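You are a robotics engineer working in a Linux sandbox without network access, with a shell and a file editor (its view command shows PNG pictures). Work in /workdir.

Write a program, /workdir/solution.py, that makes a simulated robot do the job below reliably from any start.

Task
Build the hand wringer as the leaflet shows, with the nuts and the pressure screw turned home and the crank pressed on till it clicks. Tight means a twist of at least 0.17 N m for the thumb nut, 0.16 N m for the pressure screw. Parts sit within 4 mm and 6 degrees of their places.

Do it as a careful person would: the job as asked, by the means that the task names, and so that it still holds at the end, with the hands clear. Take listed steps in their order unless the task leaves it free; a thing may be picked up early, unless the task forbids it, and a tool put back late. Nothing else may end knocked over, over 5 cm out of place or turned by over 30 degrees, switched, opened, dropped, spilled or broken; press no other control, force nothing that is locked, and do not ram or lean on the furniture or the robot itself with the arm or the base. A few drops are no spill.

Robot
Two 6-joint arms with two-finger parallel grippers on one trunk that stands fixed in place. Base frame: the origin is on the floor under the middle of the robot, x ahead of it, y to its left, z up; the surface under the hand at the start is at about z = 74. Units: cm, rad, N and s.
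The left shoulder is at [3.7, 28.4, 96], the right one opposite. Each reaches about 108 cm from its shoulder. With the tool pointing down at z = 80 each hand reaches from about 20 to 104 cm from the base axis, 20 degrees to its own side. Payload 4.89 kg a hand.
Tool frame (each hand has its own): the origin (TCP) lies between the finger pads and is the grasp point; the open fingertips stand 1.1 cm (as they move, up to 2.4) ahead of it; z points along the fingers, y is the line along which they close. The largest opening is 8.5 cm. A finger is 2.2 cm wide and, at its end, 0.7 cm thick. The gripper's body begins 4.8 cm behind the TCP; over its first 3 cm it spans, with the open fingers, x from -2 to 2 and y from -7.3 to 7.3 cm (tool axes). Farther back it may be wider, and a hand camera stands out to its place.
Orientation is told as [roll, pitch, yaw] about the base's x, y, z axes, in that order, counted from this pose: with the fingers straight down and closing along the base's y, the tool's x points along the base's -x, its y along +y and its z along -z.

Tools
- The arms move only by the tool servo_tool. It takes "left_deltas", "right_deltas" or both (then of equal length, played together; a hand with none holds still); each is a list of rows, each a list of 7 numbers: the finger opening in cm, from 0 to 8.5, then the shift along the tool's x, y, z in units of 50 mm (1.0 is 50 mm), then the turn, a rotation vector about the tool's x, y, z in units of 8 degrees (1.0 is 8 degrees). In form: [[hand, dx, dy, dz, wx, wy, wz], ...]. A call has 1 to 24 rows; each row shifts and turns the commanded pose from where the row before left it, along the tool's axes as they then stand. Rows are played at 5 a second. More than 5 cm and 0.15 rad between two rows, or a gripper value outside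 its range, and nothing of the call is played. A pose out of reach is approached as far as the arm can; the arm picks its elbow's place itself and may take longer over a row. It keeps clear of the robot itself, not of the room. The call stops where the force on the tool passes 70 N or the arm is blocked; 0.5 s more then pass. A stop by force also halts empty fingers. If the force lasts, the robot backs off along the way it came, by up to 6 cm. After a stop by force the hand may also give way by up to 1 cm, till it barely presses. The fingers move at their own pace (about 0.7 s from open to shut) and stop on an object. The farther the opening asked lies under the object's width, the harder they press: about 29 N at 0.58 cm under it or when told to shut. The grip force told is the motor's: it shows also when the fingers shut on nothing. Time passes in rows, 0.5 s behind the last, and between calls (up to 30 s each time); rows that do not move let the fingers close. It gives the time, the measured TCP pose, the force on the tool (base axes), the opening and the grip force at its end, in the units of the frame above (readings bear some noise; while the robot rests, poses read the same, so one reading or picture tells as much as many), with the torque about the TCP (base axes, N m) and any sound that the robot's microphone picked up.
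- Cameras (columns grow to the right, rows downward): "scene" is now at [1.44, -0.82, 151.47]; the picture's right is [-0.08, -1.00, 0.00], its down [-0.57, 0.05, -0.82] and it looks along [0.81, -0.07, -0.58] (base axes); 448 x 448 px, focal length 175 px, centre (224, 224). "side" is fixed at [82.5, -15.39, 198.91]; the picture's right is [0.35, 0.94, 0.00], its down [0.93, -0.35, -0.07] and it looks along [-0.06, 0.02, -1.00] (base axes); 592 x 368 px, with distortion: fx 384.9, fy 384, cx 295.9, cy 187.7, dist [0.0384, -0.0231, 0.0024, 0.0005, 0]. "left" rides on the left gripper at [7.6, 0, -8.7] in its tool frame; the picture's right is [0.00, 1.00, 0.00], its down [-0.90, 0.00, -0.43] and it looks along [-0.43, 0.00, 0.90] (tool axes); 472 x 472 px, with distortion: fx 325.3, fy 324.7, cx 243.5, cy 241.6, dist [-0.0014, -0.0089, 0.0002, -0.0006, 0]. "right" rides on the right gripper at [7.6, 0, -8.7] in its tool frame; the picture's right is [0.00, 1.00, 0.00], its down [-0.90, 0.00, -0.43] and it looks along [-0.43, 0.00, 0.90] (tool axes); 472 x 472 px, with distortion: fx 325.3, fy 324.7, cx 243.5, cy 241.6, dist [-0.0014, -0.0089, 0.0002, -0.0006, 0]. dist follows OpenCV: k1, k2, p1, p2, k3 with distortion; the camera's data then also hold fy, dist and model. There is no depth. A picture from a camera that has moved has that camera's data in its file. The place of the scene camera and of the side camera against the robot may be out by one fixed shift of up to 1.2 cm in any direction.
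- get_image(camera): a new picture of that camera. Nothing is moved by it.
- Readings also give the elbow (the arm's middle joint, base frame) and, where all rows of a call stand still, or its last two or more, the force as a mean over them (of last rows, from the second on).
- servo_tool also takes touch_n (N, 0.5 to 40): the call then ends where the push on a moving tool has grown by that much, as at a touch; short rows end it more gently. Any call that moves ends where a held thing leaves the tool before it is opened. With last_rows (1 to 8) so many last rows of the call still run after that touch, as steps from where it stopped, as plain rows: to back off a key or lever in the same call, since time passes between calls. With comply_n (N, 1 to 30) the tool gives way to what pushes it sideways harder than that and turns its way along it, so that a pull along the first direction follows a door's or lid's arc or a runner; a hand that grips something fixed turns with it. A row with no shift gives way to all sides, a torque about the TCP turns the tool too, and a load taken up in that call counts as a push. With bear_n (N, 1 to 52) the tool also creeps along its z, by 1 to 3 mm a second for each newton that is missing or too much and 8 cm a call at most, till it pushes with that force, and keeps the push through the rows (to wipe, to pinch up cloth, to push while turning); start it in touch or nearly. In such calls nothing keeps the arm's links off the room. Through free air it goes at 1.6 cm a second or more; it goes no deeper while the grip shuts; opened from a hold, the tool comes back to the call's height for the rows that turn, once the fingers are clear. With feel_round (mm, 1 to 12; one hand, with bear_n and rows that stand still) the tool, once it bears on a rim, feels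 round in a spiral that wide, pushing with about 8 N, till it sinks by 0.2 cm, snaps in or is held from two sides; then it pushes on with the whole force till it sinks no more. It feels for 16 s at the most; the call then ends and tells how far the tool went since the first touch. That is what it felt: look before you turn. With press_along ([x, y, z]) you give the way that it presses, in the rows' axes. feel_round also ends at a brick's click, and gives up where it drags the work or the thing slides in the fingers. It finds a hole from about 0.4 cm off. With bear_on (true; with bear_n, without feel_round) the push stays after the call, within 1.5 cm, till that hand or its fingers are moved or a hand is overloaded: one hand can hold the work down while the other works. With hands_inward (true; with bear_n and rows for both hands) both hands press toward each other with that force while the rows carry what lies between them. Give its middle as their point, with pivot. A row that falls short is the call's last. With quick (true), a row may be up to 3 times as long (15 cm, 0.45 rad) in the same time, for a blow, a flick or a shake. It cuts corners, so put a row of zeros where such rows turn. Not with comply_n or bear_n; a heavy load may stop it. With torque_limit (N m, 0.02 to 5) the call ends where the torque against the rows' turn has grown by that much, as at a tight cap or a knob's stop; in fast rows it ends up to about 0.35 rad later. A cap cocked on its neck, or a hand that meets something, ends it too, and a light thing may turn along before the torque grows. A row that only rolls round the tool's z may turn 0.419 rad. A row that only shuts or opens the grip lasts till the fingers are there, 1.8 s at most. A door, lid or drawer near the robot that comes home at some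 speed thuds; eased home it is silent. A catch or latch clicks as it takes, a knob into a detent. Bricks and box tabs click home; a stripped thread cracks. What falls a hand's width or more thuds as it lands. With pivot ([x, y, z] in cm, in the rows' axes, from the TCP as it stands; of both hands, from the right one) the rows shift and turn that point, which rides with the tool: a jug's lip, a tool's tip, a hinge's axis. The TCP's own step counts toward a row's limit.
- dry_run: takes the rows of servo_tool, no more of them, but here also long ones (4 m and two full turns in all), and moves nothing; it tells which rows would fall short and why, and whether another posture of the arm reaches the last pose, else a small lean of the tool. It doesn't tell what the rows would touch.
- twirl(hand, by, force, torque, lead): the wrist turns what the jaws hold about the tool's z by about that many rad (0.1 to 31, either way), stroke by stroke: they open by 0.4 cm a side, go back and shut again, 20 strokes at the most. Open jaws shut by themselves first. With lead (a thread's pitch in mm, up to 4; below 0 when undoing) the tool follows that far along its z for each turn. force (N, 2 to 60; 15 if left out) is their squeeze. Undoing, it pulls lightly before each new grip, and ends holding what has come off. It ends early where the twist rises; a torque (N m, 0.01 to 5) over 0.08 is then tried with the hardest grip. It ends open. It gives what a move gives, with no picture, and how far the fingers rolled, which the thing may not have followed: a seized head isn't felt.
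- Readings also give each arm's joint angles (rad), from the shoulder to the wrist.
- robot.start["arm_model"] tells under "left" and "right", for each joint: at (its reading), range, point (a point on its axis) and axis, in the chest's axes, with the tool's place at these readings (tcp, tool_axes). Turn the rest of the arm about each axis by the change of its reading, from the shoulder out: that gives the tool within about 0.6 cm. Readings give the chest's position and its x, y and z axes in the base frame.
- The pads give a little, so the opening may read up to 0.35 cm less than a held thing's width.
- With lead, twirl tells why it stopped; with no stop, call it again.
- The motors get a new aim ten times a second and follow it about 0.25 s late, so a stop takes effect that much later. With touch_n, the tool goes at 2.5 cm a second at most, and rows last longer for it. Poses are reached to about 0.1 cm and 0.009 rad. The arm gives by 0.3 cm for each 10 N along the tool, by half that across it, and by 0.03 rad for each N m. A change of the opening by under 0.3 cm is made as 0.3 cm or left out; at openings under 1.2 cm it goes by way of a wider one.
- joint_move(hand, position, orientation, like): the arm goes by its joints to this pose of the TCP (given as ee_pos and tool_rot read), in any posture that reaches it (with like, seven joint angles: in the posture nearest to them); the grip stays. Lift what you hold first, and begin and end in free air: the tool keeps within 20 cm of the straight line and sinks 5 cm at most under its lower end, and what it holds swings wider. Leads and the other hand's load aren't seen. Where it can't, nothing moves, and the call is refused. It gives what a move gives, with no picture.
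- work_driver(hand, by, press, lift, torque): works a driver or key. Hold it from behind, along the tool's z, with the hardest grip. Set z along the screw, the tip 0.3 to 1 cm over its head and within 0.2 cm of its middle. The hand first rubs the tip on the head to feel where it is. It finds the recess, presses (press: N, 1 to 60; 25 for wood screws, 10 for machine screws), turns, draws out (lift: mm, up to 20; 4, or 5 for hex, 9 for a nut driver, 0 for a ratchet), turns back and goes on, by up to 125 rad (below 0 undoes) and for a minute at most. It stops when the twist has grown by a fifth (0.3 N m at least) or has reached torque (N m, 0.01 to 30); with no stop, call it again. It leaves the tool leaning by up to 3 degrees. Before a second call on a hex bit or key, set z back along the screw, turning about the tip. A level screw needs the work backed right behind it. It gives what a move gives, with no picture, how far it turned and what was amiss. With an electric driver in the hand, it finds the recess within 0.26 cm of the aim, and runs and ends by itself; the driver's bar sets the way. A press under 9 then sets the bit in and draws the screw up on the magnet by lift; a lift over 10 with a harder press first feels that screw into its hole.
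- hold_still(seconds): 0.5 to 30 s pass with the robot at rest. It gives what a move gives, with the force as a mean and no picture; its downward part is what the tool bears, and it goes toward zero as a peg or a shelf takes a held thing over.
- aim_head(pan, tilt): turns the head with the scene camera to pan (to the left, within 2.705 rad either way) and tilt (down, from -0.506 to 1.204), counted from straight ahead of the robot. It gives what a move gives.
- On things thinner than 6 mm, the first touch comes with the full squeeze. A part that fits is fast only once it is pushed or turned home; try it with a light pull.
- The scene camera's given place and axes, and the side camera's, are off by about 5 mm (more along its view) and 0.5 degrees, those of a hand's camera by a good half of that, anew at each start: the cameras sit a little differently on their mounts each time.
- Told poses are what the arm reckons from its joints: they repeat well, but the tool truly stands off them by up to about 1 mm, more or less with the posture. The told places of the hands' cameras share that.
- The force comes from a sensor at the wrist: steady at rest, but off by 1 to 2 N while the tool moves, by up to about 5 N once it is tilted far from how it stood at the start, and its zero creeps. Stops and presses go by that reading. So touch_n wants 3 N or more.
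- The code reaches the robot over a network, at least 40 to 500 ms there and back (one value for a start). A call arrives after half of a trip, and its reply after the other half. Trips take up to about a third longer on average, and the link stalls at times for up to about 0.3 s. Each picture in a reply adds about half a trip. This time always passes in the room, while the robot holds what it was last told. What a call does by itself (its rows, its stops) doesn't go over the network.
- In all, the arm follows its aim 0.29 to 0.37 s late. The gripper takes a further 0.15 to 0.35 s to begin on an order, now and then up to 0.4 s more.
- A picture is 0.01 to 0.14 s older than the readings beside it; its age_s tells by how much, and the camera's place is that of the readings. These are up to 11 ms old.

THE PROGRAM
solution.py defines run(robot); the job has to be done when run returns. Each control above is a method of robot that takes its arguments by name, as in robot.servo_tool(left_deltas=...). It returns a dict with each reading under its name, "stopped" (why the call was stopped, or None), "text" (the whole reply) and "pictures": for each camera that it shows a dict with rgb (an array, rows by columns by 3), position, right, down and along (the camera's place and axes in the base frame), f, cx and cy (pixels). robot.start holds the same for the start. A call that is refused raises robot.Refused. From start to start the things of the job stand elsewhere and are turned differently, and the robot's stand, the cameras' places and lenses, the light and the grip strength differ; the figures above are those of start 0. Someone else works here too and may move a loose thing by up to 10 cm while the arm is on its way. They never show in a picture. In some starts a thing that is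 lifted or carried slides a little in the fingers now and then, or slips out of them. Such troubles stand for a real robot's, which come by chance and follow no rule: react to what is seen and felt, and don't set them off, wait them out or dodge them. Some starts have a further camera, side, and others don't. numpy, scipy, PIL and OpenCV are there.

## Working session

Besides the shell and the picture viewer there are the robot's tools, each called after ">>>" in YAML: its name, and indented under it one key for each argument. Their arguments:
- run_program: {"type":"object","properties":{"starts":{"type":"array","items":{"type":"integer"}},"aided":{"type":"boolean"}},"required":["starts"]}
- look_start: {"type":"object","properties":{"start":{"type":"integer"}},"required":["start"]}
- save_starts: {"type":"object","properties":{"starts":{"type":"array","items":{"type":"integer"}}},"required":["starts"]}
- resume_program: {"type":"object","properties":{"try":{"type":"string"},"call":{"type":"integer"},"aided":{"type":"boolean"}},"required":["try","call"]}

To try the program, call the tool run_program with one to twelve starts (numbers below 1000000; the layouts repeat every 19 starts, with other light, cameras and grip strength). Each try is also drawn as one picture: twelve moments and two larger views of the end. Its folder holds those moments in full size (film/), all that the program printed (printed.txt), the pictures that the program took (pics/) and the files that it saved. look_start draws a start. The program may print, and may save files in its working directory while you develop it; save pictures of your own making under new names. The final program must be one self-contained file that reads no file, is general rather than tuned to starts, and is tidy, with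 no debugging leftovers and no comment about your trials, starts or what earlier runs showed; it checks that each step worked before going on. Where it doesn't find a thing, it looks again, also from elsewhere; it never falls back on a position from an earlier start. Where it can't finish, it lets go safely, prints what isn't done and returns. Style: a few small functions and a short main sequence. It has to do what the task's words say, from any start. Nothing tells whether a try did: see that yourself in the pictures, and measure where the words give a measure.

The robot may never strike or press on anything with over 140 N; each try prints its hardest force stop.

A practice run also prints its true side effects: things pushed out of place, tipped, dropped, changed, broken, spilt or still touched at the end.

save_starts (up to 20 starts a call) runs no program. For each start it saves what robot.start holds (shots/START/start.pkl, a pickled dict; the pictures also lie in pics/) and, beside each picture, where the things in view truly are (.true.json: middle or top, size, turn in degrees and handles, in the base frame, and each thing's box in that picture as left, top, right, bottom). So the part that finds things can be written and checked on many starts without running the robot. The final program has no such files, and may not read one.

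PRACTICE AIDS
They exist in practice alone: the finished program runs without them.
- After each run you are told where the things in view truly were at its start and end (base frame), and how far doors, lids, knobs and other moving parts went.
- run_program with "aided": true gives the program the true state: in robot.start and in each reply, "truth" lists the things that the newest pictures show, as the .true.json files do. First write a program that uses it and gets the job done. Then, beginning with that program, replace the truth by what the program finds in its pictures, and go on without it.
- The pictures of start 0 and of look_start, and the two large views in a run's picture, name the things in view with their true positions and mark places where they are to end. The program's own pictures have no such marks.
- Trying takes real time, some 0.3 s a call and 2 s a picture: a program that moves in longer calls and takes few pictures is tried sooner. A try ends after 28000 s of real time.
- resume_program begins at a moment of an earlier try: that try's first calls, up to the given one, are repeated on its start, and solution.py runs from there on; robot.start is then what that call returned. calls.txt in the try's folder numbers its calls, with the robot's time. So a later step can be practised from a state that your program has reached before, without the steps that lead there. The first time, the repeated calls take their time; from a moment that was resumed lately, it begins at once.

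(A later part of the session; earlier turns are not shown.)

```bash
cd /workdir; ls; wc -l src/*.py; cat src/a_geometry.py src/b_parts.py
```

```text
dev
pics
runs
shots
solution.py
src
start0
  175 src/a_geometry.py
  190 src/b_parts.py
  173 src/c_vision.py
  265 src/d_arms.py
  236 src/e_search.py
  268 src/f_handling.py
 1307 total
import contextlib
import functools
import itertools

import cv2
import numpy as np
from scipy.spatial import ConvexHull
from scipy.spatial.transform import Rotation

X, Y, Z = np.eye(3)
PI = np.pi


# ---------------------------------------------------------------- poses (4 x 4 matrices, cm and rad)

def pose(place=(0, 0, 0), turn=(0, 0, 0)):
    """The pose with this place and this rotation vector."""
    T = np.eye(4)
    T[:3, :3] = cv2.Rodrigues(np.array(turn, float))[0]
    T[:3, 3] = place
    return T


def shift(x=0.0, y=0.0, z=0.0):
    return pose((x, y, z))


def spin(axis, angle):
    return pose(turn=angle * axis)


def inv(T):
    out = np.eye(4)
    out[:3, :3] = T[:3, :3].T
    out[:3, 3] = -T[:3, :3].T @ T[:3, 3]
    return out


def apply(T, points):
    return np.asarray(points, float) @ T[:3, :3].T + T[:3, 3]


def turn_of(T):
    return Rotation.from_matrix(T[:3, :3]).as_rotvec()


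def yaw_of(T):
    return np.arctan2(T[1, 0], T[0, 0])


def wrap(angle, period=2 * PI):
    return (angle + period / 2) % period - period / 2


def unit(v):
    return v / np.maximum(np.linalg.norm(v, axis=-1, keepdims=True), 1e-12)


def gap(A, B):
    """The distance and the angle between two poses."""
    return np.linalg.norm(A[:3, 3] - B[:3, 3]), np.linalg.norm(turn_of(inv(A) @ B))


# ---------------------------------------------------------------- shapes

def box(xs, ys, zs):
    return np.array(list(itertools.product(xs, ys, zs)), float)


def prism(axis, span, outline):
    """An outline in the two other axes, drawn out along an axis (0, 1 or 2)."""
    return np.array([np.insert(np.array(p, float), axis, s) for s in span for p in outline])


def lathe(axis, profile, centre=(0, 0), sides=24):
    """A round piece about an axis from (radius, height) pairs."""
    a = np.arange(sides) * 2 * PI / sides
    circle = np.c_[np.cos(a), np.sin(a)]
    return np.vstack([prism(axis, [h], r * circle + centre) for r, h in profile])


def mirrored(pieces, *axes):
    for axis in axes:
        pieces = pieces + [p * (1 - 2 * np.eye(3)[axis]) for p in pieces]
    return pieces


class Shape:
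    """A rigid thing: convex pieces, flat rings drawn on them (holes, rims) and points along all edges."""

    def __init__(self, pieces, rings=(), step=0.25):
        self.corners = np.vstack(list(pieces) + list(rings))
        self.low, self.high = self.corners.min(0), self.corners.max(0)
        self.centre = (self.low + self.high) / 2
        self.radius = np.linalg.norm(self.corners - self.centre, axis=1).max()
        self.planes, edges, first = [], [], 0
        for piece in pieces:
            hull = ConvexHull(piece)
            self.planes.append(np.unique(hull.equations.round(5), axis=0))
            for f, g in ((f, g) for f, near in enumerate(hull.neighbors) for g in near if f < g):
                n, m = hull.equations[[f, g], :3]
                if n @ m < 0.9995:
                    edges.append((*(np.intersect1d(*hull.simplices[[f, g]]) + first), n, m, n @ m < 0.9, False))
            first += len(piece)
        for ring in rings:
            n = unit(np.cross(ring[1] - ring[0], ring[2] - ring[0]))
            edges += [(first + k, first + (k + 1) % len(ring), n, -n, True, True) for k in range(len(ring))]
            first += len(ring)
        self.all_planes, self.firsts = np.vstack(self.planes), np.cumsum([0, *map(len, self.planes[:-1])])
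        self.sample_edges(*map(np.array, zip(*edges)), step)
        inner = np.random.default_rng(0).uniform(self.low, self.high, (1000, 3))
        self.inner = inner[self.depth(inner) > 0.05][:60]
        probes = np.vstack([self.corners, self.points, self.inner[:20]])
        self.probes = probes[np.unique(np.round(probes / 0.5), axis=0, return_index=True)[1]]

    def sample_edges(self, i, j, n, m, sharp, drawn, step):
        run = self.corners[j] - self.corners[i]
        length = np.linalg.norm(run, axis=1)
        count = np.ceil(length / step).astype(int)
        e = np.repeat(np.arange(len(i)), count)
        t = np.concatenate([(np.arange(c) + 0.5) / c for c in count])
        points, along = self.corners[i[e]] + t[:, None] * run[e], unit(run)[e]
        side = np.cross(along, n[e])
        angles = np.arange(16) * PI / 8 + 0.1
        filled = sum(self.depth(points + 0.02 * (np.cos(a) * n[e] + np.sin(a) * side)) > 0 for a in angles)
        own = np.arccos(np.clip(np.sum(n[e] * m[e], 1), -1, 1)) < 0.46
        keep = drawn[e] | ((filled < 15) & ((filled != 8) | own))
        e = e[keep]
        self.points, self.along, self.faces = points[keep], along[keep], np.array([n[e], m[e]])
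        self.sharp, self.drawn, self.length = sharp[e], drawn[e], (length / count)[e]
        self.ends, self.t = (i[e], j[e]), t[keep]  # dev

    def resting(self, turn):
        """The pose of the shape, turned by a rotation vector, lying on the plane z = 0 with its middle over the origin."""
        T = pose(turn=turn)
        return shift(*-apply(T, self.centre)[:2], -apply(T, self.corners)[:, 2].min()) @ T

    def depth(self, points):
        """How far points lie inside (below zero: about how far outside)."""
        outside = self.all_planes[:, :3] @ points.T + self.all_planes[:, 3:]
        return -np.maximum.reduceat(outside, self.firsts).min(0)

    def distance(self, points, within):
        """About how far the nearest of the points is from the shape, if that is less than `within`."""
        near = np.all((points > self.low - within) & (points < self.high + within), axis=1)
        return min(within, -self.depth(points[near]).max()) if near.any() else within

    def hides(self, eye, points, slack=0.04):
        """Which points are hidden from the eye by this shape (all in its own axes)."""
        rays = points - eye
        reach = np.linalg.norm(rays, axis=1)
        rays = rays / reach[:, None]
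        hidden = np.zeros(len(points), bool)
        near = np.flatnonzero(np.linalg.norm(np.cross(rays, self.centre - eye), axis=1) < self.radius)
        for p in self.planes if len(near) else ():
            slope = rays[near] @ p[:, :3].T
            t = -(p[:, :3] @ eye + p[:, 3] + slack) / np.where(np.abs(slope) < 1e-9, 1e-9, slope)
            enter, leave = np.where(slope < 0, t, 0).max(1), np.where(slope >= 0, t, 1e9).min(1)
            hidden[near] |= enter < np.minimum(leave, reach[near])
        return hidden

    def facing(self, eye):
        """The edge points that would show from the eye if nothing stood in the way."""
        a, b = np.sum(self.faces * (eye - self.points), axis=2) > 0
        return np.flatnonzero((a != b) | (self.sharp & a))


def clearance(these, those, within=3.0):
    """The least distance between two lists of (shape, pose), if that is less than `within`."""
    for (a, A), (b, B) in itertools.product(these, those):
        between = inv(B) @ A
        if np.linalg.norm(apply(between, a.centre) - b.centre) < a.radius + b.radius + within:
            within = b.distance(apply(between, a.probes), within)
            within = a.distance(apply(inv(between), b.probes), within)
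    return within


# ---------------------------------------------------------------- the shapes of the parts and of the hand
# A part's axes are the frame's once it is fitted: x toward the crank, y to the back, z up.

def ring(axis, radius, height, centre=(0, 0)):
    return lathe(axis, [(radius, height)], centre)


def frame_shape():
    post = np.vstack([box((10.2, 12.2), (1.55, 3.35), (1.45, 18.78)), box((10.4, 12.0), (1.75, 3.15), (19.18,))])
    stud = lathe(2, [(0.29, 19.18), (0.29, 21.8)], (11.2, 2.45), 12)
    bracket = prism(0, (10.6, 11.8), [(3.35, 8.25), (8.3, 8.25), (8.3, 7.47), (3.35, 4.2)])
    gusset = prism(0, (10.6, 11.8), [(3.35, 1.45), (6.57, 1.45), (3.35, 6.9)])
    pin = lathe(2, [(0.33, 8.25), (0.33, 9.46)], (11.2, 6.2), 12)
    sill = box((10.2, 12.2), (-1.55, 1.55), (1.45, 6.9))
    side_rib = prism(0, (-6.05, 6.05), [(2.9, 1.45), (3.29, 1.45), (3.29, 2.07)])
    end_rib = prism(1, (-1.78, 1.78), [(8.6, 1.45), (9.24, 1.45), (9.24, 2.07)])
    base = [box((-13.5, 13.5), (-7, 7), (0.42, 1.45)), box((-8, 8), (-2, 2), (0, 0.42))]
    return Shape(base + mirrored([post, stud, bracket, gusset, pin], 0, 1)
                 + mirrored([sill, end_rib], 0) + mirrored([side_rib], 1))


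def bearing_shape(height, groove_over, groove_under):
    low, high = 0.6 * groove_under, height - 0.6 * groove_over
    cheek = [(1.5, 0), (1.5, height), (0.63 + 0.3 * groove_over, height), (0.63, high + 0.17 * groove_over),
             (0.63, low - 0.2 * groove_under), (0.63 + 0.3 * groove_under, 0)]
    return Shape([box((-1.46, 1.46), (-0.63, 0.63), (low, high))] + mirrored([prism(0, (-1.46, 1.46), cheek)], 1)
                 + mirrored([box((1.05, 1.46), (1.5, 2.1), (0, height))], 0, 1), step=0.15)


def pan_shape():
    def rim(a, b, r, z):
        turns = [(k * PI / 2 + t, k) for k in range(4) for t in np.linspace(0, PI / 2, 5)]
        return np.array([((a - r) * (1, -1, -1, 1)[k] + r * np.cos(t), (b - r) * (1, 1, -1, -1)[k] + r * np.sin(t), z)
                         for t, k in turns])
    return Shape([np.vstack([rim(8.5, 2.8, 0.55, 1.8), rim(8.38, 2.69, 0.55, 0)])], [rim(8.22, 2.52, 0.35, 1.8)])


def roller_shape(crank_end):
    return Shape([lathe(0, [(1.75, -8), (1.9, -7.85), (1.9, 7.85), (1.75, 8)]), lathe(0, [(0.83, -9.6), (0.83, 9.6)]),
                  lathe(0, [(0.55, -13.1), (0.55, crank_end)])])


def leaflet_shape():
    card = prism(0, (-21.1, 21.1), [(-9.4, 0), (-7.4, 0), (6.0, 27.5)])
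    return Shape([card, box((-21.1, 21.1), (-9.3, 9.6), (0, 0.1))], step=0.5)


def cradle_shape():
    return Shape([box((-7, 7), (-6.3, 6.3), (0, 0.8))] + mirrored([box((5, 6.6), (-6.3, 6.3), (0, 2.6))], 0), step=0.5)


def spring_shape():
    back = [(0, 2.6), (2.2, 2.6), (5.0, 2.27), (7.46, 1.68), (9.6, 1.0), (13.13, 1.0)]
    leaf = [prism(1, (-1.3, 1.3), [a, b, (b[0], b[1] - 0.48), (a[0], a[1] - 0.48)]) for a, b in zip(back, back[1:])]
    hook = prism(1, (-1.3, 1.3), [(13.13, 1.0), (13.38, 0.7), (13.38, 0), (13.15, 0), (13.1, 0.52)])
    return Shape(mirrored(leaf + [hook], 0) + [lathe(2, [(0.3, 2.6), (0.3, 3.2)], sides=12)])


def bridge_shape():
    arm = prism(1, (-1.4, 1.4), [(0, 0), (0, 1.85), (9.8, 1.2), (9.8, 0)])
    return Shape(mirrored([box((9.8, 12.6), (-3.6, 3.6), (0, 1.2)), arm], 0) + [lathe(2, [(1.8, 0), (1.8, 2.0)])],
                 mirrored([ring(2, 0.44, 1.2, (11.2, 2.45))], 0, 1) + [ring(2, 0.69, 2.0)])


def board_shape():
    return Shape([box((-12.4, 12.4), (-2.2, 2.2), (0, 1.1))], mirrored([ring(2, 0.57, 1.1, (11.2, 0))], 0))


def nut_shape():
    return Shape([lathe(2, [(1.22, 0.4), (1.22, 1.5)]), lathe(2, [(0.97, 0), (0.97, 0.4)])], [ring(2, 0.3, 1.5)], 0.15)


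def screw_shape():
    bar = np.vstack([box((-x, x), (-y, y), (5.21 - z, 5.21 + z))
                     for x, y, z in ((2.5, 0.16, 0.5), (2.26, 0.4, 0.5), (2.26, 0.16, 0.74))])
    return Shape([bar, lathe(2, [(0.88, 4.02), (0.88, 5.78)]),
                  lathe(2, [(0.28, 0), (0.43, 0.25), (0.43, 4.02)], sides=16)], step=0.15)


def crank_shape():
    handle = lathe(0, [(0.85, 0.5), (1.09, 1.45), (1.09, 4.65), (0.64, 5.5)], (0, -6))
    return Shape([lathe(0, [(1.05, -1.7), (1.05, 0.5)]), box((-0.5, 0.5), (-0.6, 0.6), (-6, 0)),
                  lathe(0, [(0.89, -0.5), (0.89, 0.5)], (0, -6)), handle], [ring(0, 0.77, -1.7)], 0.15)


def knuckle(opening):
    """The y and z of a finger's knuckle in the tool's axes."""
    out = opening / 2 - 0.57
    return 1.32 + out, np.sqrt(5.749 ** 2 - out ** 2) - 7.75


def fingertip(opening):
    """How far the fingertips stand ahead of the TCP."""
    return knuckle(opening)[1] + 4.45


@functools.lru_cache(maxsize=None)
def hand_shape(opening, camera=True):
    y, z = knuckle(opening)
    pad = box((-1.1, 1.1), (opening / 2, opening / 2 + 0.8), (z + 0.7, z + 4.45))
    finger = prism(0, (-1.35, 1.35), [(y - 0.6, z - 0.5), (y - 0.55, z + 0.7), (y, z + 3.2), (y + 0.55, z + 3.0),
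                                      (y + 2.4, z - 0.3), (y + 2.3, z - 1.2)])
    links = prism(0, (-1.95, 1.95), [(0.7, -7.8), (y - 0.6, z + 0.2), (y, z + 0.6), (y + 0.6, z + 0.2),
                                     (y + 2.4, z - 0.6), (6.8, -6.4), (6.8, -9.2), (3, -9.2)])
    body = [box((-3, 3), (-3.9, 3.9), (-9, -6.4)), lathe(2, [(4, -20), (4, -9)], sides=8)]
    return Shape(mirrored([pad, finger, links], 1) + body + camera * [box((3, 9.6), (-2.2, 2.2), (-12.5, -7.7))],
                 step=0.5)


def pads_shape(opening):
    """Just those edges of the two pads that the hand's camera sees sharply."""
    y, z = opening / 2, knuckle(opening)[1] + 0.7
    pads = Shape(mirrored([box((-1.1, 1.1), (y + 0.15, y + 0.66), (z, z + 3.41)),
                           box((-1.1, 1.1), (y, y + 0.15), (z, z + 3.76))], 1), step=0.1)
    side, ahead = np.abs(pads.points[:, 1]) - y, pads.points[:, 2] - z
    strip = (side > 0.14) & (pads.points[:, 0] > 1.09) & (ahead < 3.42)
    far_edge = (side < 0.01) & (pads.points[:, 0] < -1.09) & (ahead > 0.1) & (ahead < 3.1)
    tip = (side < 0.01) & (np.abs(pads.points[:, 0]) < 0.55) & (ahead > 3.7)
    pads.length = pads.length * (strip | far_edge | tip)
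    return pads


UPRIGHT, ON_SIDE, ON_END, OVERTURNED = 0 * X, PI / 2 * X, PI / 2 * Y, PI * X


class Kind:
    """A kind of thing.

    `colour` is how it looks on a table top of the colour WOOD. `rests` are the ways it may lie; it is laid out in
    one of the first `usual` of them, raised by `lift`. `pinches` are the ways to hold it, the best first, each as a
    point, the line along which the pads close, and the width there. `alike` are the turns after which it fits its
    seat as before.
    """

    def __init__(self, name, shape, count, colour, pinches=(), alike=(), rests=(UPRIGHT,), usual=1, lift=0.0):
        self.name, self.shape, self.count, self.colour = name, shape, count, colour
        self.pinches, self.alike, self.rests = pinches, alike, [shape.resting(turn) for turn in rests]
        self.usual_rests = [shift(z=lift) @ rest for rest in self.rests[:usual]]


def turns(axis, count):
    return [spin(axis, 2 * PI * k / count) for k in range(count)]


def pinches(points, axis, width):
    return [(np.array(point, float), axis, width) for point in points]


def along(xs, z, width):
    return pinches([(x, 0, z) for x in xs], Y, width)


def all_round(z, width):
    return [(z * Z, turn[:3, 0], width) for turn in turns(Z, 12)[:6]]


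def bearing(name, colour, height, grooves, grip_at):
    return Kind(name, bearing_shape(height, *grooves), 2, colour,
                pinches([(0, 0, grip_at)], X, 2.92) + pinches([(0, 0, height / 2)], Y, 4.2), HALF_TURNS,
                (UPRIGHT, ON_SIDE, ON_END, OVERTURNED))


WOOD, BASE_TOP = (225, 170, 110), 1.45
HALF_TURNS, ANY_TURN, ROLLS = turns(Z, 2), turns(Z, 12), [spin(X, 0.2 * k) for k in range(-3, 4)]
ANY_WAY = UPRIGHT, ON_SIDE, OVERTURNED
FRAME = Kind("frame", frame_shape(), 1, (77, 102, 77), pinches(box((-11.2, 11.2), (-6.4, 6.4), (7.5,)), X, 1.2))
LEAFLET = Kind("leaflet", leaflet_shape(), 1, (201, 179, 151))
STAND = Kind("screw stand", Shape([lathe(2, [(2.4, 0), (2.4, 2.38)])], [ring(2, 0.61, 2.38)]), 1, (188, 139, 88))
CRADLE = Kind("roller cradle", cradle_shape(), 1, WOOD)
PAN = Kind("drip pan", pan_shape(), 1, (231, 214, 191), along((0, -2, 2, -6, 6), 1.65, 5.55), HALF_TURNS, ANY_WAY)
BRONZE = bearing("bronze bearing", (202, 151, 56), 1.8, (True, False), 1.2)
MIDDLE = bearing("middle bearing", (219, 173, 118), 3.8, (True, True), 2.8)
TOP = bearing("top bearing", (90, 80, 72), 2.2, (False, True), 1.8)
DRIVE_ROLLER = Kind("drive roller", roller_shape(15.6), 1, (171, 161, 150), along((0.3, -0.7, 1.3), -0.3, 3.8), ROLLS,
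                    lift=0.77)
TOP_ROLLER = Kind("top roller", roller_shape(13.1), 1, (251, 229, 192), along((0, -1, 1), -0.3, 3.8),
                  [a @ b for a in HALF_TURNS for b in ROLLS], lift=0.77)
SPRING = Kind("leaf spring", spring_shape(), 1, (74, 68, 67), along((0,), 2.0, 2.6), HALF_TURNS, ANY_WAY)
CUP = Kind("thrust cup", Shape([lathe(2, [(1.19, 0), (1.19, 1.38)])], step=0.15), 1, (207, 157, 63),
           all_round(1.05, 2.38), ANY_TURN, ANY_WAY)
BRIDGE = Kind("bridge", bridge_shape(), 1, (102, 130, 102), along((0,), 1.1, 3.6), HALF_TURNS, ANY_WAY)
NUT = Kind("thumb nut", nut_shape(), 4, (209, 191, 175), all_round(1.1, 2.44), ANY_TURN, ANY_WAY)
SCREW = Kind("pressure screw", screw_shape(), 1, (88, 77, 67),
             pinches([(0, 0, 3.0)], X, 0.9) + pinches([(0, 0, 5.4)], Y, 1.76), ANY_TURN, (ON_SIDE, UPRIGHT), 2)
BOARD = Kind("feed board", board_shape(), 2, (254, 217, 159), along((0, -3, 3, -9, 9), 0.95, 4.4), HALF_TURNS)
CRANK = Kind("crank", crank_shape(), 1, (172, 153, 104), pinches([(0, 0, -3.3), (0, 0, -2.6)], X, 1.0),
             [spin(X, 0.2 * k) for k in range(-8, 9)], (ON_SIDE, -ON_SIDE), 2)
PARTS = [PAN, BRONZE, DRIVE_ROLLER, MIDDLE, TOP_ROLLER, TOP, SPRING, CUP, BRIDGE, NUT, SCREW, BOARD, CRANK]
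```

```bash
cd /workdir; cat src/c_vision.py src/d_arms.py
```

```text
# ---------------------------------------------------------------- pictures and edge fitting

def camera_pose(picture):
    T = shift(*picture["position"])
    T[:3, :3] = Rotation.from_matrix(np.array([picture[k] for k in ("right", "down", "along")]).T).as_matrix()
    return T


class View:
    """A picture, the pose of its camera, and the shapes of the hand that took it."""

    def __init__(self, picture, camera, blockers=()):
        self.rgb = picture["rgb"].astype(np.float32)
        smooth = cv2.GaussianBlur(self.rgb, (0, 0), 0.6)
        self.slopes = [cv2.Scharr(smooth, -1, *d) / 32 for d in ((1, 0), (0, 1))]
        self.focal = np.array([picture["f"], picture.get("fy", picture["f"])])
        self.middle = np.array([picture["cx"], picture["cy"]])
        self.dist = np.array(picture.get("dist", np.zeros(5)), float)
        self.pose, self.blockers = camera, list(blockers)

    def project(self, points):
        k1, k2, p1, p2, k3 = self.dist
        points = apply(inv(self.pose), points)
        depth = np.maximum(points[..., 2], 1e-3)
        x, y = np.clip(points[..., 0] / depth, -2, 2), np.clip(points[..., 1] / depth, -2, 2)
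        r = x * x + y * y
        u = x * k + 2 * p1 * x * y + p2 * (r + 2 * x * x)
        v = y * k + 2 * p2 * x * y + p1 * (r + 2 * y * y)
        return np.stack([u, v], -1) * self.focal + self.middle

    def holds(self, uv, border=4):
        return np.all((uv > border) & (uv < np.array(self.rgb.shape[1::-1]) - 1 - border), axis=-1)

    def clear(self, points, others=()):
        """Which points are in the picture and hidden neither by the hand nor by the others."""
        free = self.holds(self.project(points))
        for things, slack in ((self.blockers, -0.05), (others, 0.04)):
            for shape, T in things:
                back = inv(T)
                free[free] = ~shape.hides(apply(back, self.pose[:3, 3]), apply(back, points[free]), slack)
        return free

    def edges(self, shape, T, others=()):
        """The indices of the shape's edge points that show in this picture."""
        front = shape.facing(apply(inv(T), self.pose[:3, 3]))
        return front[self.clear(apply(T, shape.points[front]), [(shape, T), *others])]

    def profiles(self, uv, normals, steps):
        """At steps along each normal: the colour slope across the edge, and how clear an edge that is (0 to 1)."""
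        places = (uv[:, None] + steps[:, None] * normals[:, None]).astype(np.float32)
        gx, gy = (cv2.remap(g, places, None, cv2.INTER_CUBIC) for g in self.slopes)
        nx, ny = normals[:, 0, None, None], normals[:, 1, None, None]
        across = np.linalg.norm(gx * nx + gy * ny, axis=2)
        clearness = np.clip(across - np.linalg.norm(gy * nx - gx * ny, axis=2) - 1.2, 0, None)
        return across, clearness / (clearness + 6)


class Outline:
    """The edges of a shape as one picture should show them."""

    def __init__(self, view, shape, T, seen):
        self.view, self.points = view, apply(T, shape.points[seen])
        self.uv = view.project(self.points)
        run = (view.project(self.points + 0.01 * shape.along[seen] @ T[:3, :3].T) - self.uv) / 0.01
        self.normals = unit(run[:, ::-1] * (1, -1))
        self.weights = np.minimum(np.linalg.norm(run, axis=1) * shape.length[seen], 6) / 6

    def levers(self, axes):
        """How far each edge moves in the picture per shift and turn of the shape in these axes."""
        moves = [(self.view.project(self.points + 0.01 * a) - self.uv) / 0.01 for a in axes[:3, :3].T]
        slide = np.stack([np.sum(m * self.normals, 1) for m in moves], 1)
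        return np.hstack([slide, np.cross(apply(inv(axes), self.points), slide)])

    def ridges(self, reach):
        """Steps along the normals, the clearness of the edges that peak there, and their exact offsets."""
        steps = np.arange(-reach - 0.5, reach + 0.6, 0.5)
        across, clearness = self.view.profiles(self.uv, self.normals, steps)
        left, mid, right = across[:, :-2], across[:, 1:-1], across[:, 2:]
        fine = np.clip(0.25 * (right - left) / np.maximum(2 * mid - left - right, 1e-6), -0.25, 0.25)
        return clearness[:, 1:-1] * ((mid >= left) & (mid > right)), steps[1:-1] + fine

    def nearest(self, reach):
        """For each point the offset of the likeliest true edge, and that edge's clearness."""
        clearness, offsets = self.ridges(reach)
        best = np.arange(len(offsets)), np.argmax(clearness * np.exp(-0.5 * (offsets / reach) ** 2), axis=1)
        return offsets[best], clearness[best]


SAMPLES = np.random.default_rng(0).normal(size=(3000, 6))


def rough_steps(outlines, axes, spread, count):
    """The few shifts and turns within the spread that lay the outlines best onto edges."""
    levers = np.vstack([o.levers(axes) for o in outlines])
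    weights = np.concatenate([o.weights for o in outlines])
    swing = np.sqrt(np.average(np.square(levers) @ np.square(spread), weights=weights))
    reach = int(np.clip(3 * swing, 4, 40))
    ridges = np.vstack([o.ridges(reach)[0] for o in outlines]).astype(np.float32)
    some = slice(None, None, 1 + len(weights) // 400)
    levers, weights, ridges = levers[some], weights[some] / weights[some].sum(), ridges[some]

    def merits(steps, blur):
        soft = cv2.GaussianBlur(cv2.dilate(ridges, np.ones((1, 1 + 2 * int(blur)))), (0, 1), blur, sigmaY=0.01)
        at = np.clip(np.round(2 * (steps @ levers.T + reach)).astype(int), 0, soft.shape[1] - 1)
        return soft[np.arange(len(soft)), at] @ weights * np.exp(-0.01 * np.sum(np.square(steps / spread), 1))

    steps = 1.2 * SAMPLES * spread
    steps = steps[np.argsort(-merits(steps, max(2.0, 0.4 * swing)))[:4 * count]]
    for scale in 0.3, 0.15, 0.07:
        tries = steps[:, None] + scale * SAMPLES[:150] * spread
        found = merits(tries.reshape(-1, 6), max(1.5, scale * swing)).reshape(len(steps), -1)
        steps = tries[np.arange(len(steps)), found.argmax(1)]
    chosen = []
    for step in steps[np.argsort(-found.max(1))]:
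        if all(np.sqrt(np.square(levers @ (step - other)) @ weights) > 1.2 for other in chosen):
            chosen.append(step)
    return chosen[:count]


class Fit:
    """Moves a shape till its edges lie on those in the pictures.

    `sights` are (view, shape) pairs, `T` is where the shape should be, and `spread` tells how far it may be
    from there, as a shift and a turn in `axes`. Gives `pose`, `score` (0 to 1) and `evidence` (edge length).
    """

    def __init__(self, sights, T, axes, spread, others=(), tries=3):
        self.start, self.axes, self.spread, self.others = T, axes, np.maximum(spread, 1e-5), others
        self.pose, self.score, self.evidence, self.step = T, 0.0, 0.0, np.zeros(6)
        self.sights = self.in_sight(sights, T)
        if not self.sights:
            return
        steps = rough_steps(self.outlines(self.step), axes, self.spread, tries)
        self.step = max((self.refine(step, (2.5, 2, 1.5)) for step in steps), key=self.merit)
        self.sights = self.in_sight(sights, self.moved(self.step))
        if self.sights:
            self.step = self.refine(self.step, (2, 1.5, 1.5))
            self.pose = self.moved(self.step)
            self.score, self.evidence = agreement(self.outlines(self.step))

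    def in_sight(self, sights, T):
        seen = [(view, shape, view.edges(shape, T, self.others)) for view, shape in sights]
        return [(view, shape, edges) for view, shape, edges in seen if np.count_nonzero(shape.length[edges]) >= 12]

    def moved(self, step):
        return self.axes @ pose(step[:3], step[3:]) @ inv(self.axes) @ self.start

    def outlines(self, step):
        return [Outline(view, shape, self.moved(step), seen) for view, shape, seen in self.sights]

    def merit(self, step):
        return agreement(self.outlines(step))[0] * np.exp(-0.01 * np.sum(np.square(step / self.spread)))

    def refine(self, step, reaches):
        for reach in reaches:
            matrix, pull = np.diag(self.spread ** -2), -step / self.spread ** 2
            for outline in self.outlines(step):
                offsets, clearness = outline.nearest(reach)
                weights = 3 * outline.weights * clearness / (1 + (offsets / (0.4 * reach)) ** 2) ** 2
                levers = outline.levers(self.axes)
                matrix, pull = matrix + levers.T * weights @ levers, pull + levers.T @ (weights * offsets)
            step = step + np.linalg.solve(matrix, pull)
        return step


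def agreement(outlines):
    """The share of the outlines that lies on clear edges, and their length."""
    hits = [o.weights @ (c * np.exp(-0.5 * (d / 0.7) ** 2)) for o in outlines for d, c in [o.nearest(1.5)]]
    length = sum(o.weights.sum() for o in outlines)
    return sum(hits) / max(length, 1e-6), length


# ---------------------------------------------------------------- the arms

DOWN = spin(Y, PI)
FULL_STRETCH, FULL_ROLL = 80.3, 2.95


class Trouble(Exception):
    """A step didn't go as it should. `thing` is the one whose place is in doubt, if any."""

    def __init__(self, what, thing=None):
        super().__init__(what)
        self.thing = thing


def raised(T, height):
    return shift(z=height) @ T


def between(A, B, share):
    T = A @ pose(turn=share * turn_of(inv(A) @ B))
    T[:3, 3] += share * (B[:3, 3] - A[:3, 3])
    return T


def line(A, B, step=3.5, swing=0.13):
    """The poses on the straight way from A to B, without A."""
    length, angle = gap(A, B)
    count = int(max(1, np.ceil(length / step), np.ceil(angle / swing)))
    return [between(A, B, k / count) for k in range(1, count + 1)]


class Posture:
    """How an arm stands when its tool is at a pose: `stretch` (shoulder to wrist), `roll` and `joints`."""

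    def __init__(self, side, T):
        self.base, wrist = np.array([6.0, 42.0 * side, 96.0]), apply(T, -24.2 * Z)
        out = wrist - self.base
        self.radius = np.hypot(*out[:2])
        self.pan = np.arctan2(out[1], out[0]) + side * np.arcsin(min(1.0, 13.4 / self.radius))
        across = np.array([-np.sin(self.pan), np.cos(self.pan), 0])
        axis = unit(np.cross(T[:3, 2], across))
        inner = wrist - 10 * axis
        outer = inner + 13.4 * side * across
        self.stretch = np.linalg.norm(outer - self.base)
        self.roll = np.arctan2(T[:3, 1] @ axis, -T[:3, 0] @ axis)
        bend = np.arccos(np.clip((39.2 ** 2 + self.stretch ** 2 - 42.5 ** 2) / (78.4 * self.stretch), -1, 1))
        forearm = apply(spin(across, bend), unit(self.base - outer))
        self.joints = np.array([wrist, (wrist + inner) / 2, inner, (inner + outer) / 2, outer,
                                *(outer + k * forearm for k in (8, 16, 24))])
        self.sound = (self.stretch < FULL_STRETCH and self.radius > 28 and abs(self.roll) < FULL_ROLL
                      and abs(T[:3, 2] @ across) < 0.9)


def strain(hand, T):
    """How awkward a pose is for the arm."""
    posture = Posture(hand.side, T)
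    if not posture.sound:
        return np.inf
    return max(0, posture.stretch - 74) / 6 + max(0, abs(posture.roll) - 1.7) + 0.05 * abs(posture.roll)


class Hand:
    """One arm with its gripper and camera. `aim` is the pose last commanded, `hold` that of the held thing in it."""

    def __init__(self, bench, name):
        self.bench, self.robot, self.name, self.side = bench, bench.robot, name, 1 if name == "left" else -1
        self.aim, self.opening, self.held, self.hold, self.gripped = self.pose, 8.5, None, None, 0.0
        self.told_mount = inv(self.pose) @ camera_pose(self.robot.start["pictures"][name])
        self.mount = self.told_mount

    def reading(self, what):
        return np.array(self.bench.reply[f"{self.name}_{what}"])

    @property
    def pose(self):
        T = shift(*self.reading("ee_pos"))
        T[:3, :3] = Rotation.from_euler("xyz", self.reading("tool_rot")).as_matrix()
        return T @ DOWN

    @property
    def width(self):
        return round(float(self.reading("opening")), 1)

    def rows(self, poses):
        moves = [inv(A) @ B for A, B in zip([self.aim, *poses], poses)]
        self.aim = poses[-1]
        return [[float(v) for v in (self.opening, *move[:3, 3] / 5, *np.degrees(turn_of(move)) / 8)] for move in moves]

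    def play(self, poses, opening=None, **options):
        """Sends the tool through the poses. Gives the reason if it was stopped on the way."""
        self.opening = self.opening if opening is None else float(np.clip(opening, 0, 8.5))
        return self.bench.play({self: poses}, **options)

    def check_load(self):
        if self.held:
            thing = self.held
            thing.pose = self.pose @ self.hold
            if self.reading("opening") < self.gripped - 0.45:
                self.held = None
                raise Trouble(f"the {thing.kind.name} slipped out of the fingers", thing)

    def move(self, goal, step=3.5, **options):
        return self.play(line(self.aim, goal, step), **options)

    def grip(self, opening):
        """Sets the fingers and gives the opening that they reach."""
        self.play([self.aim] * 3, opening)
        return float(self.reading("opening"))

    def look(self):
        """Lets the arm settle and takes a picture. The view also carries the pose of the tool."""
        self.bench.reply = self.robot.hold_still(seconds=0.5)
        self.aim = self.pose
        self.check_load()
        picture = self.robot.get_image(camera=self.name)["pictures"][self.name]
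        tool = camera_pose(picture) @ inv(self.told_mount)
        view = View(picture, tool @ self.mount, [(hand_shape(self.width, False), tool)])
        view.tool, view.opening = tool, float(self.reading("opening"))
        log_view(self, view)  # dev
        return view

    def calibrate(self):
        """Finds how the camera truly sits on the hand, from the finger pads at three openings."""
        sights = []
        for opening in 2.5, 5.5, 8.5:
            self.grip(opening)
            view = self.look()
            view.pose, view.blockers = self.mount, []
            sights.append((view, pads_shape(view.opening)))
        fit = Fit(sights, np.eye(4), self.mount, [0.25, 0.25, 0.4, 0.005, 0.005, 0.005], tries=5)
        note("calibrate", self.name, fit.step.round(4), round(fit.score, 2))  # dev
        if fit.score > 0.55:
            self.mount = inv(fit.pose) @ self.mount
        return fit.score > 0.55

    def room(self, T, opening, obstacles, within=3.0):
        """The clearance of the arm, the hand and its load at a pose; below zero where the arm can't go."""
        posture = Posture(self.side, T)
        if not posture.sound:
            return -9.0
        body = [(hand_shape(round(opening, 1)), T)] + ([(self.held.shape, T @ self.hold)] if self.held else [])
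        for shape, place in obstacles:
            within = shape.distance(apply(inv(place), posture.joints), within + 6) - 6
        lowest = min(posture.joints[:, 2].min() - 6, *(apply(P, shape.corners)[:, 2].min() for shape, P in body))
        return min(clearance(body, obstacles, within), 4 * (lowest - self.bench.table))

    def can_pass(self, poses, opening, obstacles, need):
        return all(self.room(T, opening, obstacles, need + 0.1) > need for T in poses)

    def within_reach(self, T):
        """The pose, drawn toward the shoulder as far as the arm needs."""
        for _ in range(40):
            posture = Posture(self.side, T)
            if posture.stretch < FULL_STRETCH - 0.5:
                break
            T = shift(*unit((posture.base - T[:3, 3]) * (1, 1, 0))) @ T
        return T

    def sweep(self, A, B, step):
        """Like a line, but the wrist rolls the way round that its joint allows."""
        first, last = Posture(self.side, A).roll, Posture(self.side, B).roll
        level_a, level_b = A @ spin(Z, -first), B @ spin(Z, -last)
        length, angle = gap(level_a, level_b)
        count = int(max(1, np.ceil(length / step), np.ceil((angle + abs(last - first)) / 0.135)))
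        levels = [between(level_a, level_b, k / count) for k in range(1, count + 1)]
        return [T @ spin(Z, first + k / count * (last - first)) for k, T in enumerate(levels, 1)]

    def route(self, goal, opening):
        """A clear way to the goal that stays as low as it can, or None."""
        obstacles, width = self.bench.obstacles(self.held), self.width if self.held else opening
        ends = [(T, self.room(T, width, obstacles)) for T in (self.aim, goal)]

        def clear(T, margin):
            need = min([margin] + [room - 0.25 + 0.08 * margin * gap(T, end)[0] for end, room in ends])
            return self.room(T, width, obstacles, margin + 0.1) > need

        heights = [0.0, *np.arange(max(self.aim[2, 3], goal[2, 3]), self.bench.table + 50, 4)]
        for (margin, step), back, height in itertools.product(((2.0, 3.5), (0.5, 1.2)), (0, 7), heights):
            first, last = (T @ shift(z=-back * (room < 3)) for T, room in ends)
            high = [self.within_reach(raised(T, height - T[2, 3])) if height > T[2, 3] else T for T in (first, last)]
            stops = [self.aim, first, *high, last, goal]
            legs = [self.sweep(A, B, step) for A, B in zip(stops, stops[1:]) if sum(gap(A, B)) > 1e-4]
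            if all(clear(T, margin) for leg in legs for T in leg):
                return [T for leg in legs for T in leg + leg[-1:]] or [goal]
        return None

    def travel(self, goal, opening=None, alone=True):
        """Goes to a pose in free air, round all that is known to stand in the way. The other hand makes room."""
        for other in self.bench.hands:
            if alone and other is not self:
                other.park()
        way = self.route(goal, self.opening if opening is None else opening)
        if way is None:
            raise Trouble(f"the {self.name} hand finds no clear way")
        stopped = self.play(way, opening)
        if stopped or gap(self.pose, goal)[0] > 1.0:
            self.aim = self.pose
            raise Trouble(f"the {self.name} hand was held up on its way ({stopped})")

    def park(self):
        aside = pose((42, 58 * self.side, self.bench.table + 36), 0.3 * self.side * Z) @ DOWN
        if gap(self.aim, aside)[0] > 2:
            self.travel(aside, alone=False)

    def viewpoint(self, eye, target):
        """How far from the wish, and at which pose of the tool, the camera can best look from the eye at the target."""
        along, roll, obstacles = unit(np.subtract(target, eye)), Posture(self.side, self.aim).roll, self.bench.obstacles()
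        camera = shift(*eye)
        camera[:3, :3] = Rotation.align_vectors([along], [Z])[0].as_matrix()
        poses = [self.within_reach(camera @ turn @ inv(self.mount)) for turn in turns(Z, 12)]
        return min(((np.linalg.norm(apply(T, self.mount[:3, 3]) - eye) + strain(self, T)
                     + 0.5 * abs(Posture(self.side, T).roll - roll) + 1e3 * (self.room(T, 8.5, obstacles) < 2), T)
                    for T in poses), key=lambda option: option[0])


class Thing:
    """A thing on the bench. Once it is in the frame, `seat` is its pose in the frame's axes."""

    def __init__(self, kind, T):
        self.kind, self.shape, self.pose, self.seat = kind, kind.shape, T, None


class Bench:
    """The robot's two hands, and what is known of the table and the things on it."""

    def __init__(self, robot):
        self.robot, self.reply, self.table, self.things = robot, robot.start, 74.0, []
        self.frame = self.wood = self.rim = None
        self.hands = [Hand(self, "left"), Hand(self, "right")]

    def place_of(self, thing):
        return thing.pose if thing.seat is None else self.frame.pose @ thing.seat

    def loose(self, *kinds):
        return [thing for thing in self.things if thing.kind in kinds and thing.seat is None]

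    def missing(self, kind):
        return kind.count - sum(thing.kind is kind for thing in self.things)

    def obstacles(self, *but):
        return [(thing.shape, self.place_of(thing)) for thing in self.things if thing not in but]

    def play(self, ways, **options):
        """Sends one hand or both through their poses. Gives the reason if they were stopped on the way."""
        for k in range(0, max(map(len, ways.values())), 24):
            rows = {hand.name + "_deltas": hand.rows(poses[k:k + 24]) for hand, poses in ways.items()}
            self.reply = self.robot.servo_tool(**rows, **options)
            for hand in ways:
                hand.aim = hand.pose if self.reply["stopped"] else hand.aim
                log(hand, len(rows[hand.name + "_deltas"]), options)  # dev
                hand.check_load()
            if self.reply["stopped"]:
                return self.reply["stopped"]
        return None

    def look_from(self, eye, target):
        """A picture from about that place, by the free hand that gets there best."""
        options = [(*hand.viewpoint(eye, target), hand) for hand in self.hands if not hand.held]
        cost, T, hand = min(options, key=lambda o: o[0] + 0.02 * gap(o[1], o[2].aim)[0] - 2 * (o[2].side * eye[1] > 0))
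        if cost > 1e3:
            raise Trouble("no hand can get a look from there")
        hand.travel(T, 8.5)
        return hand.look()
```

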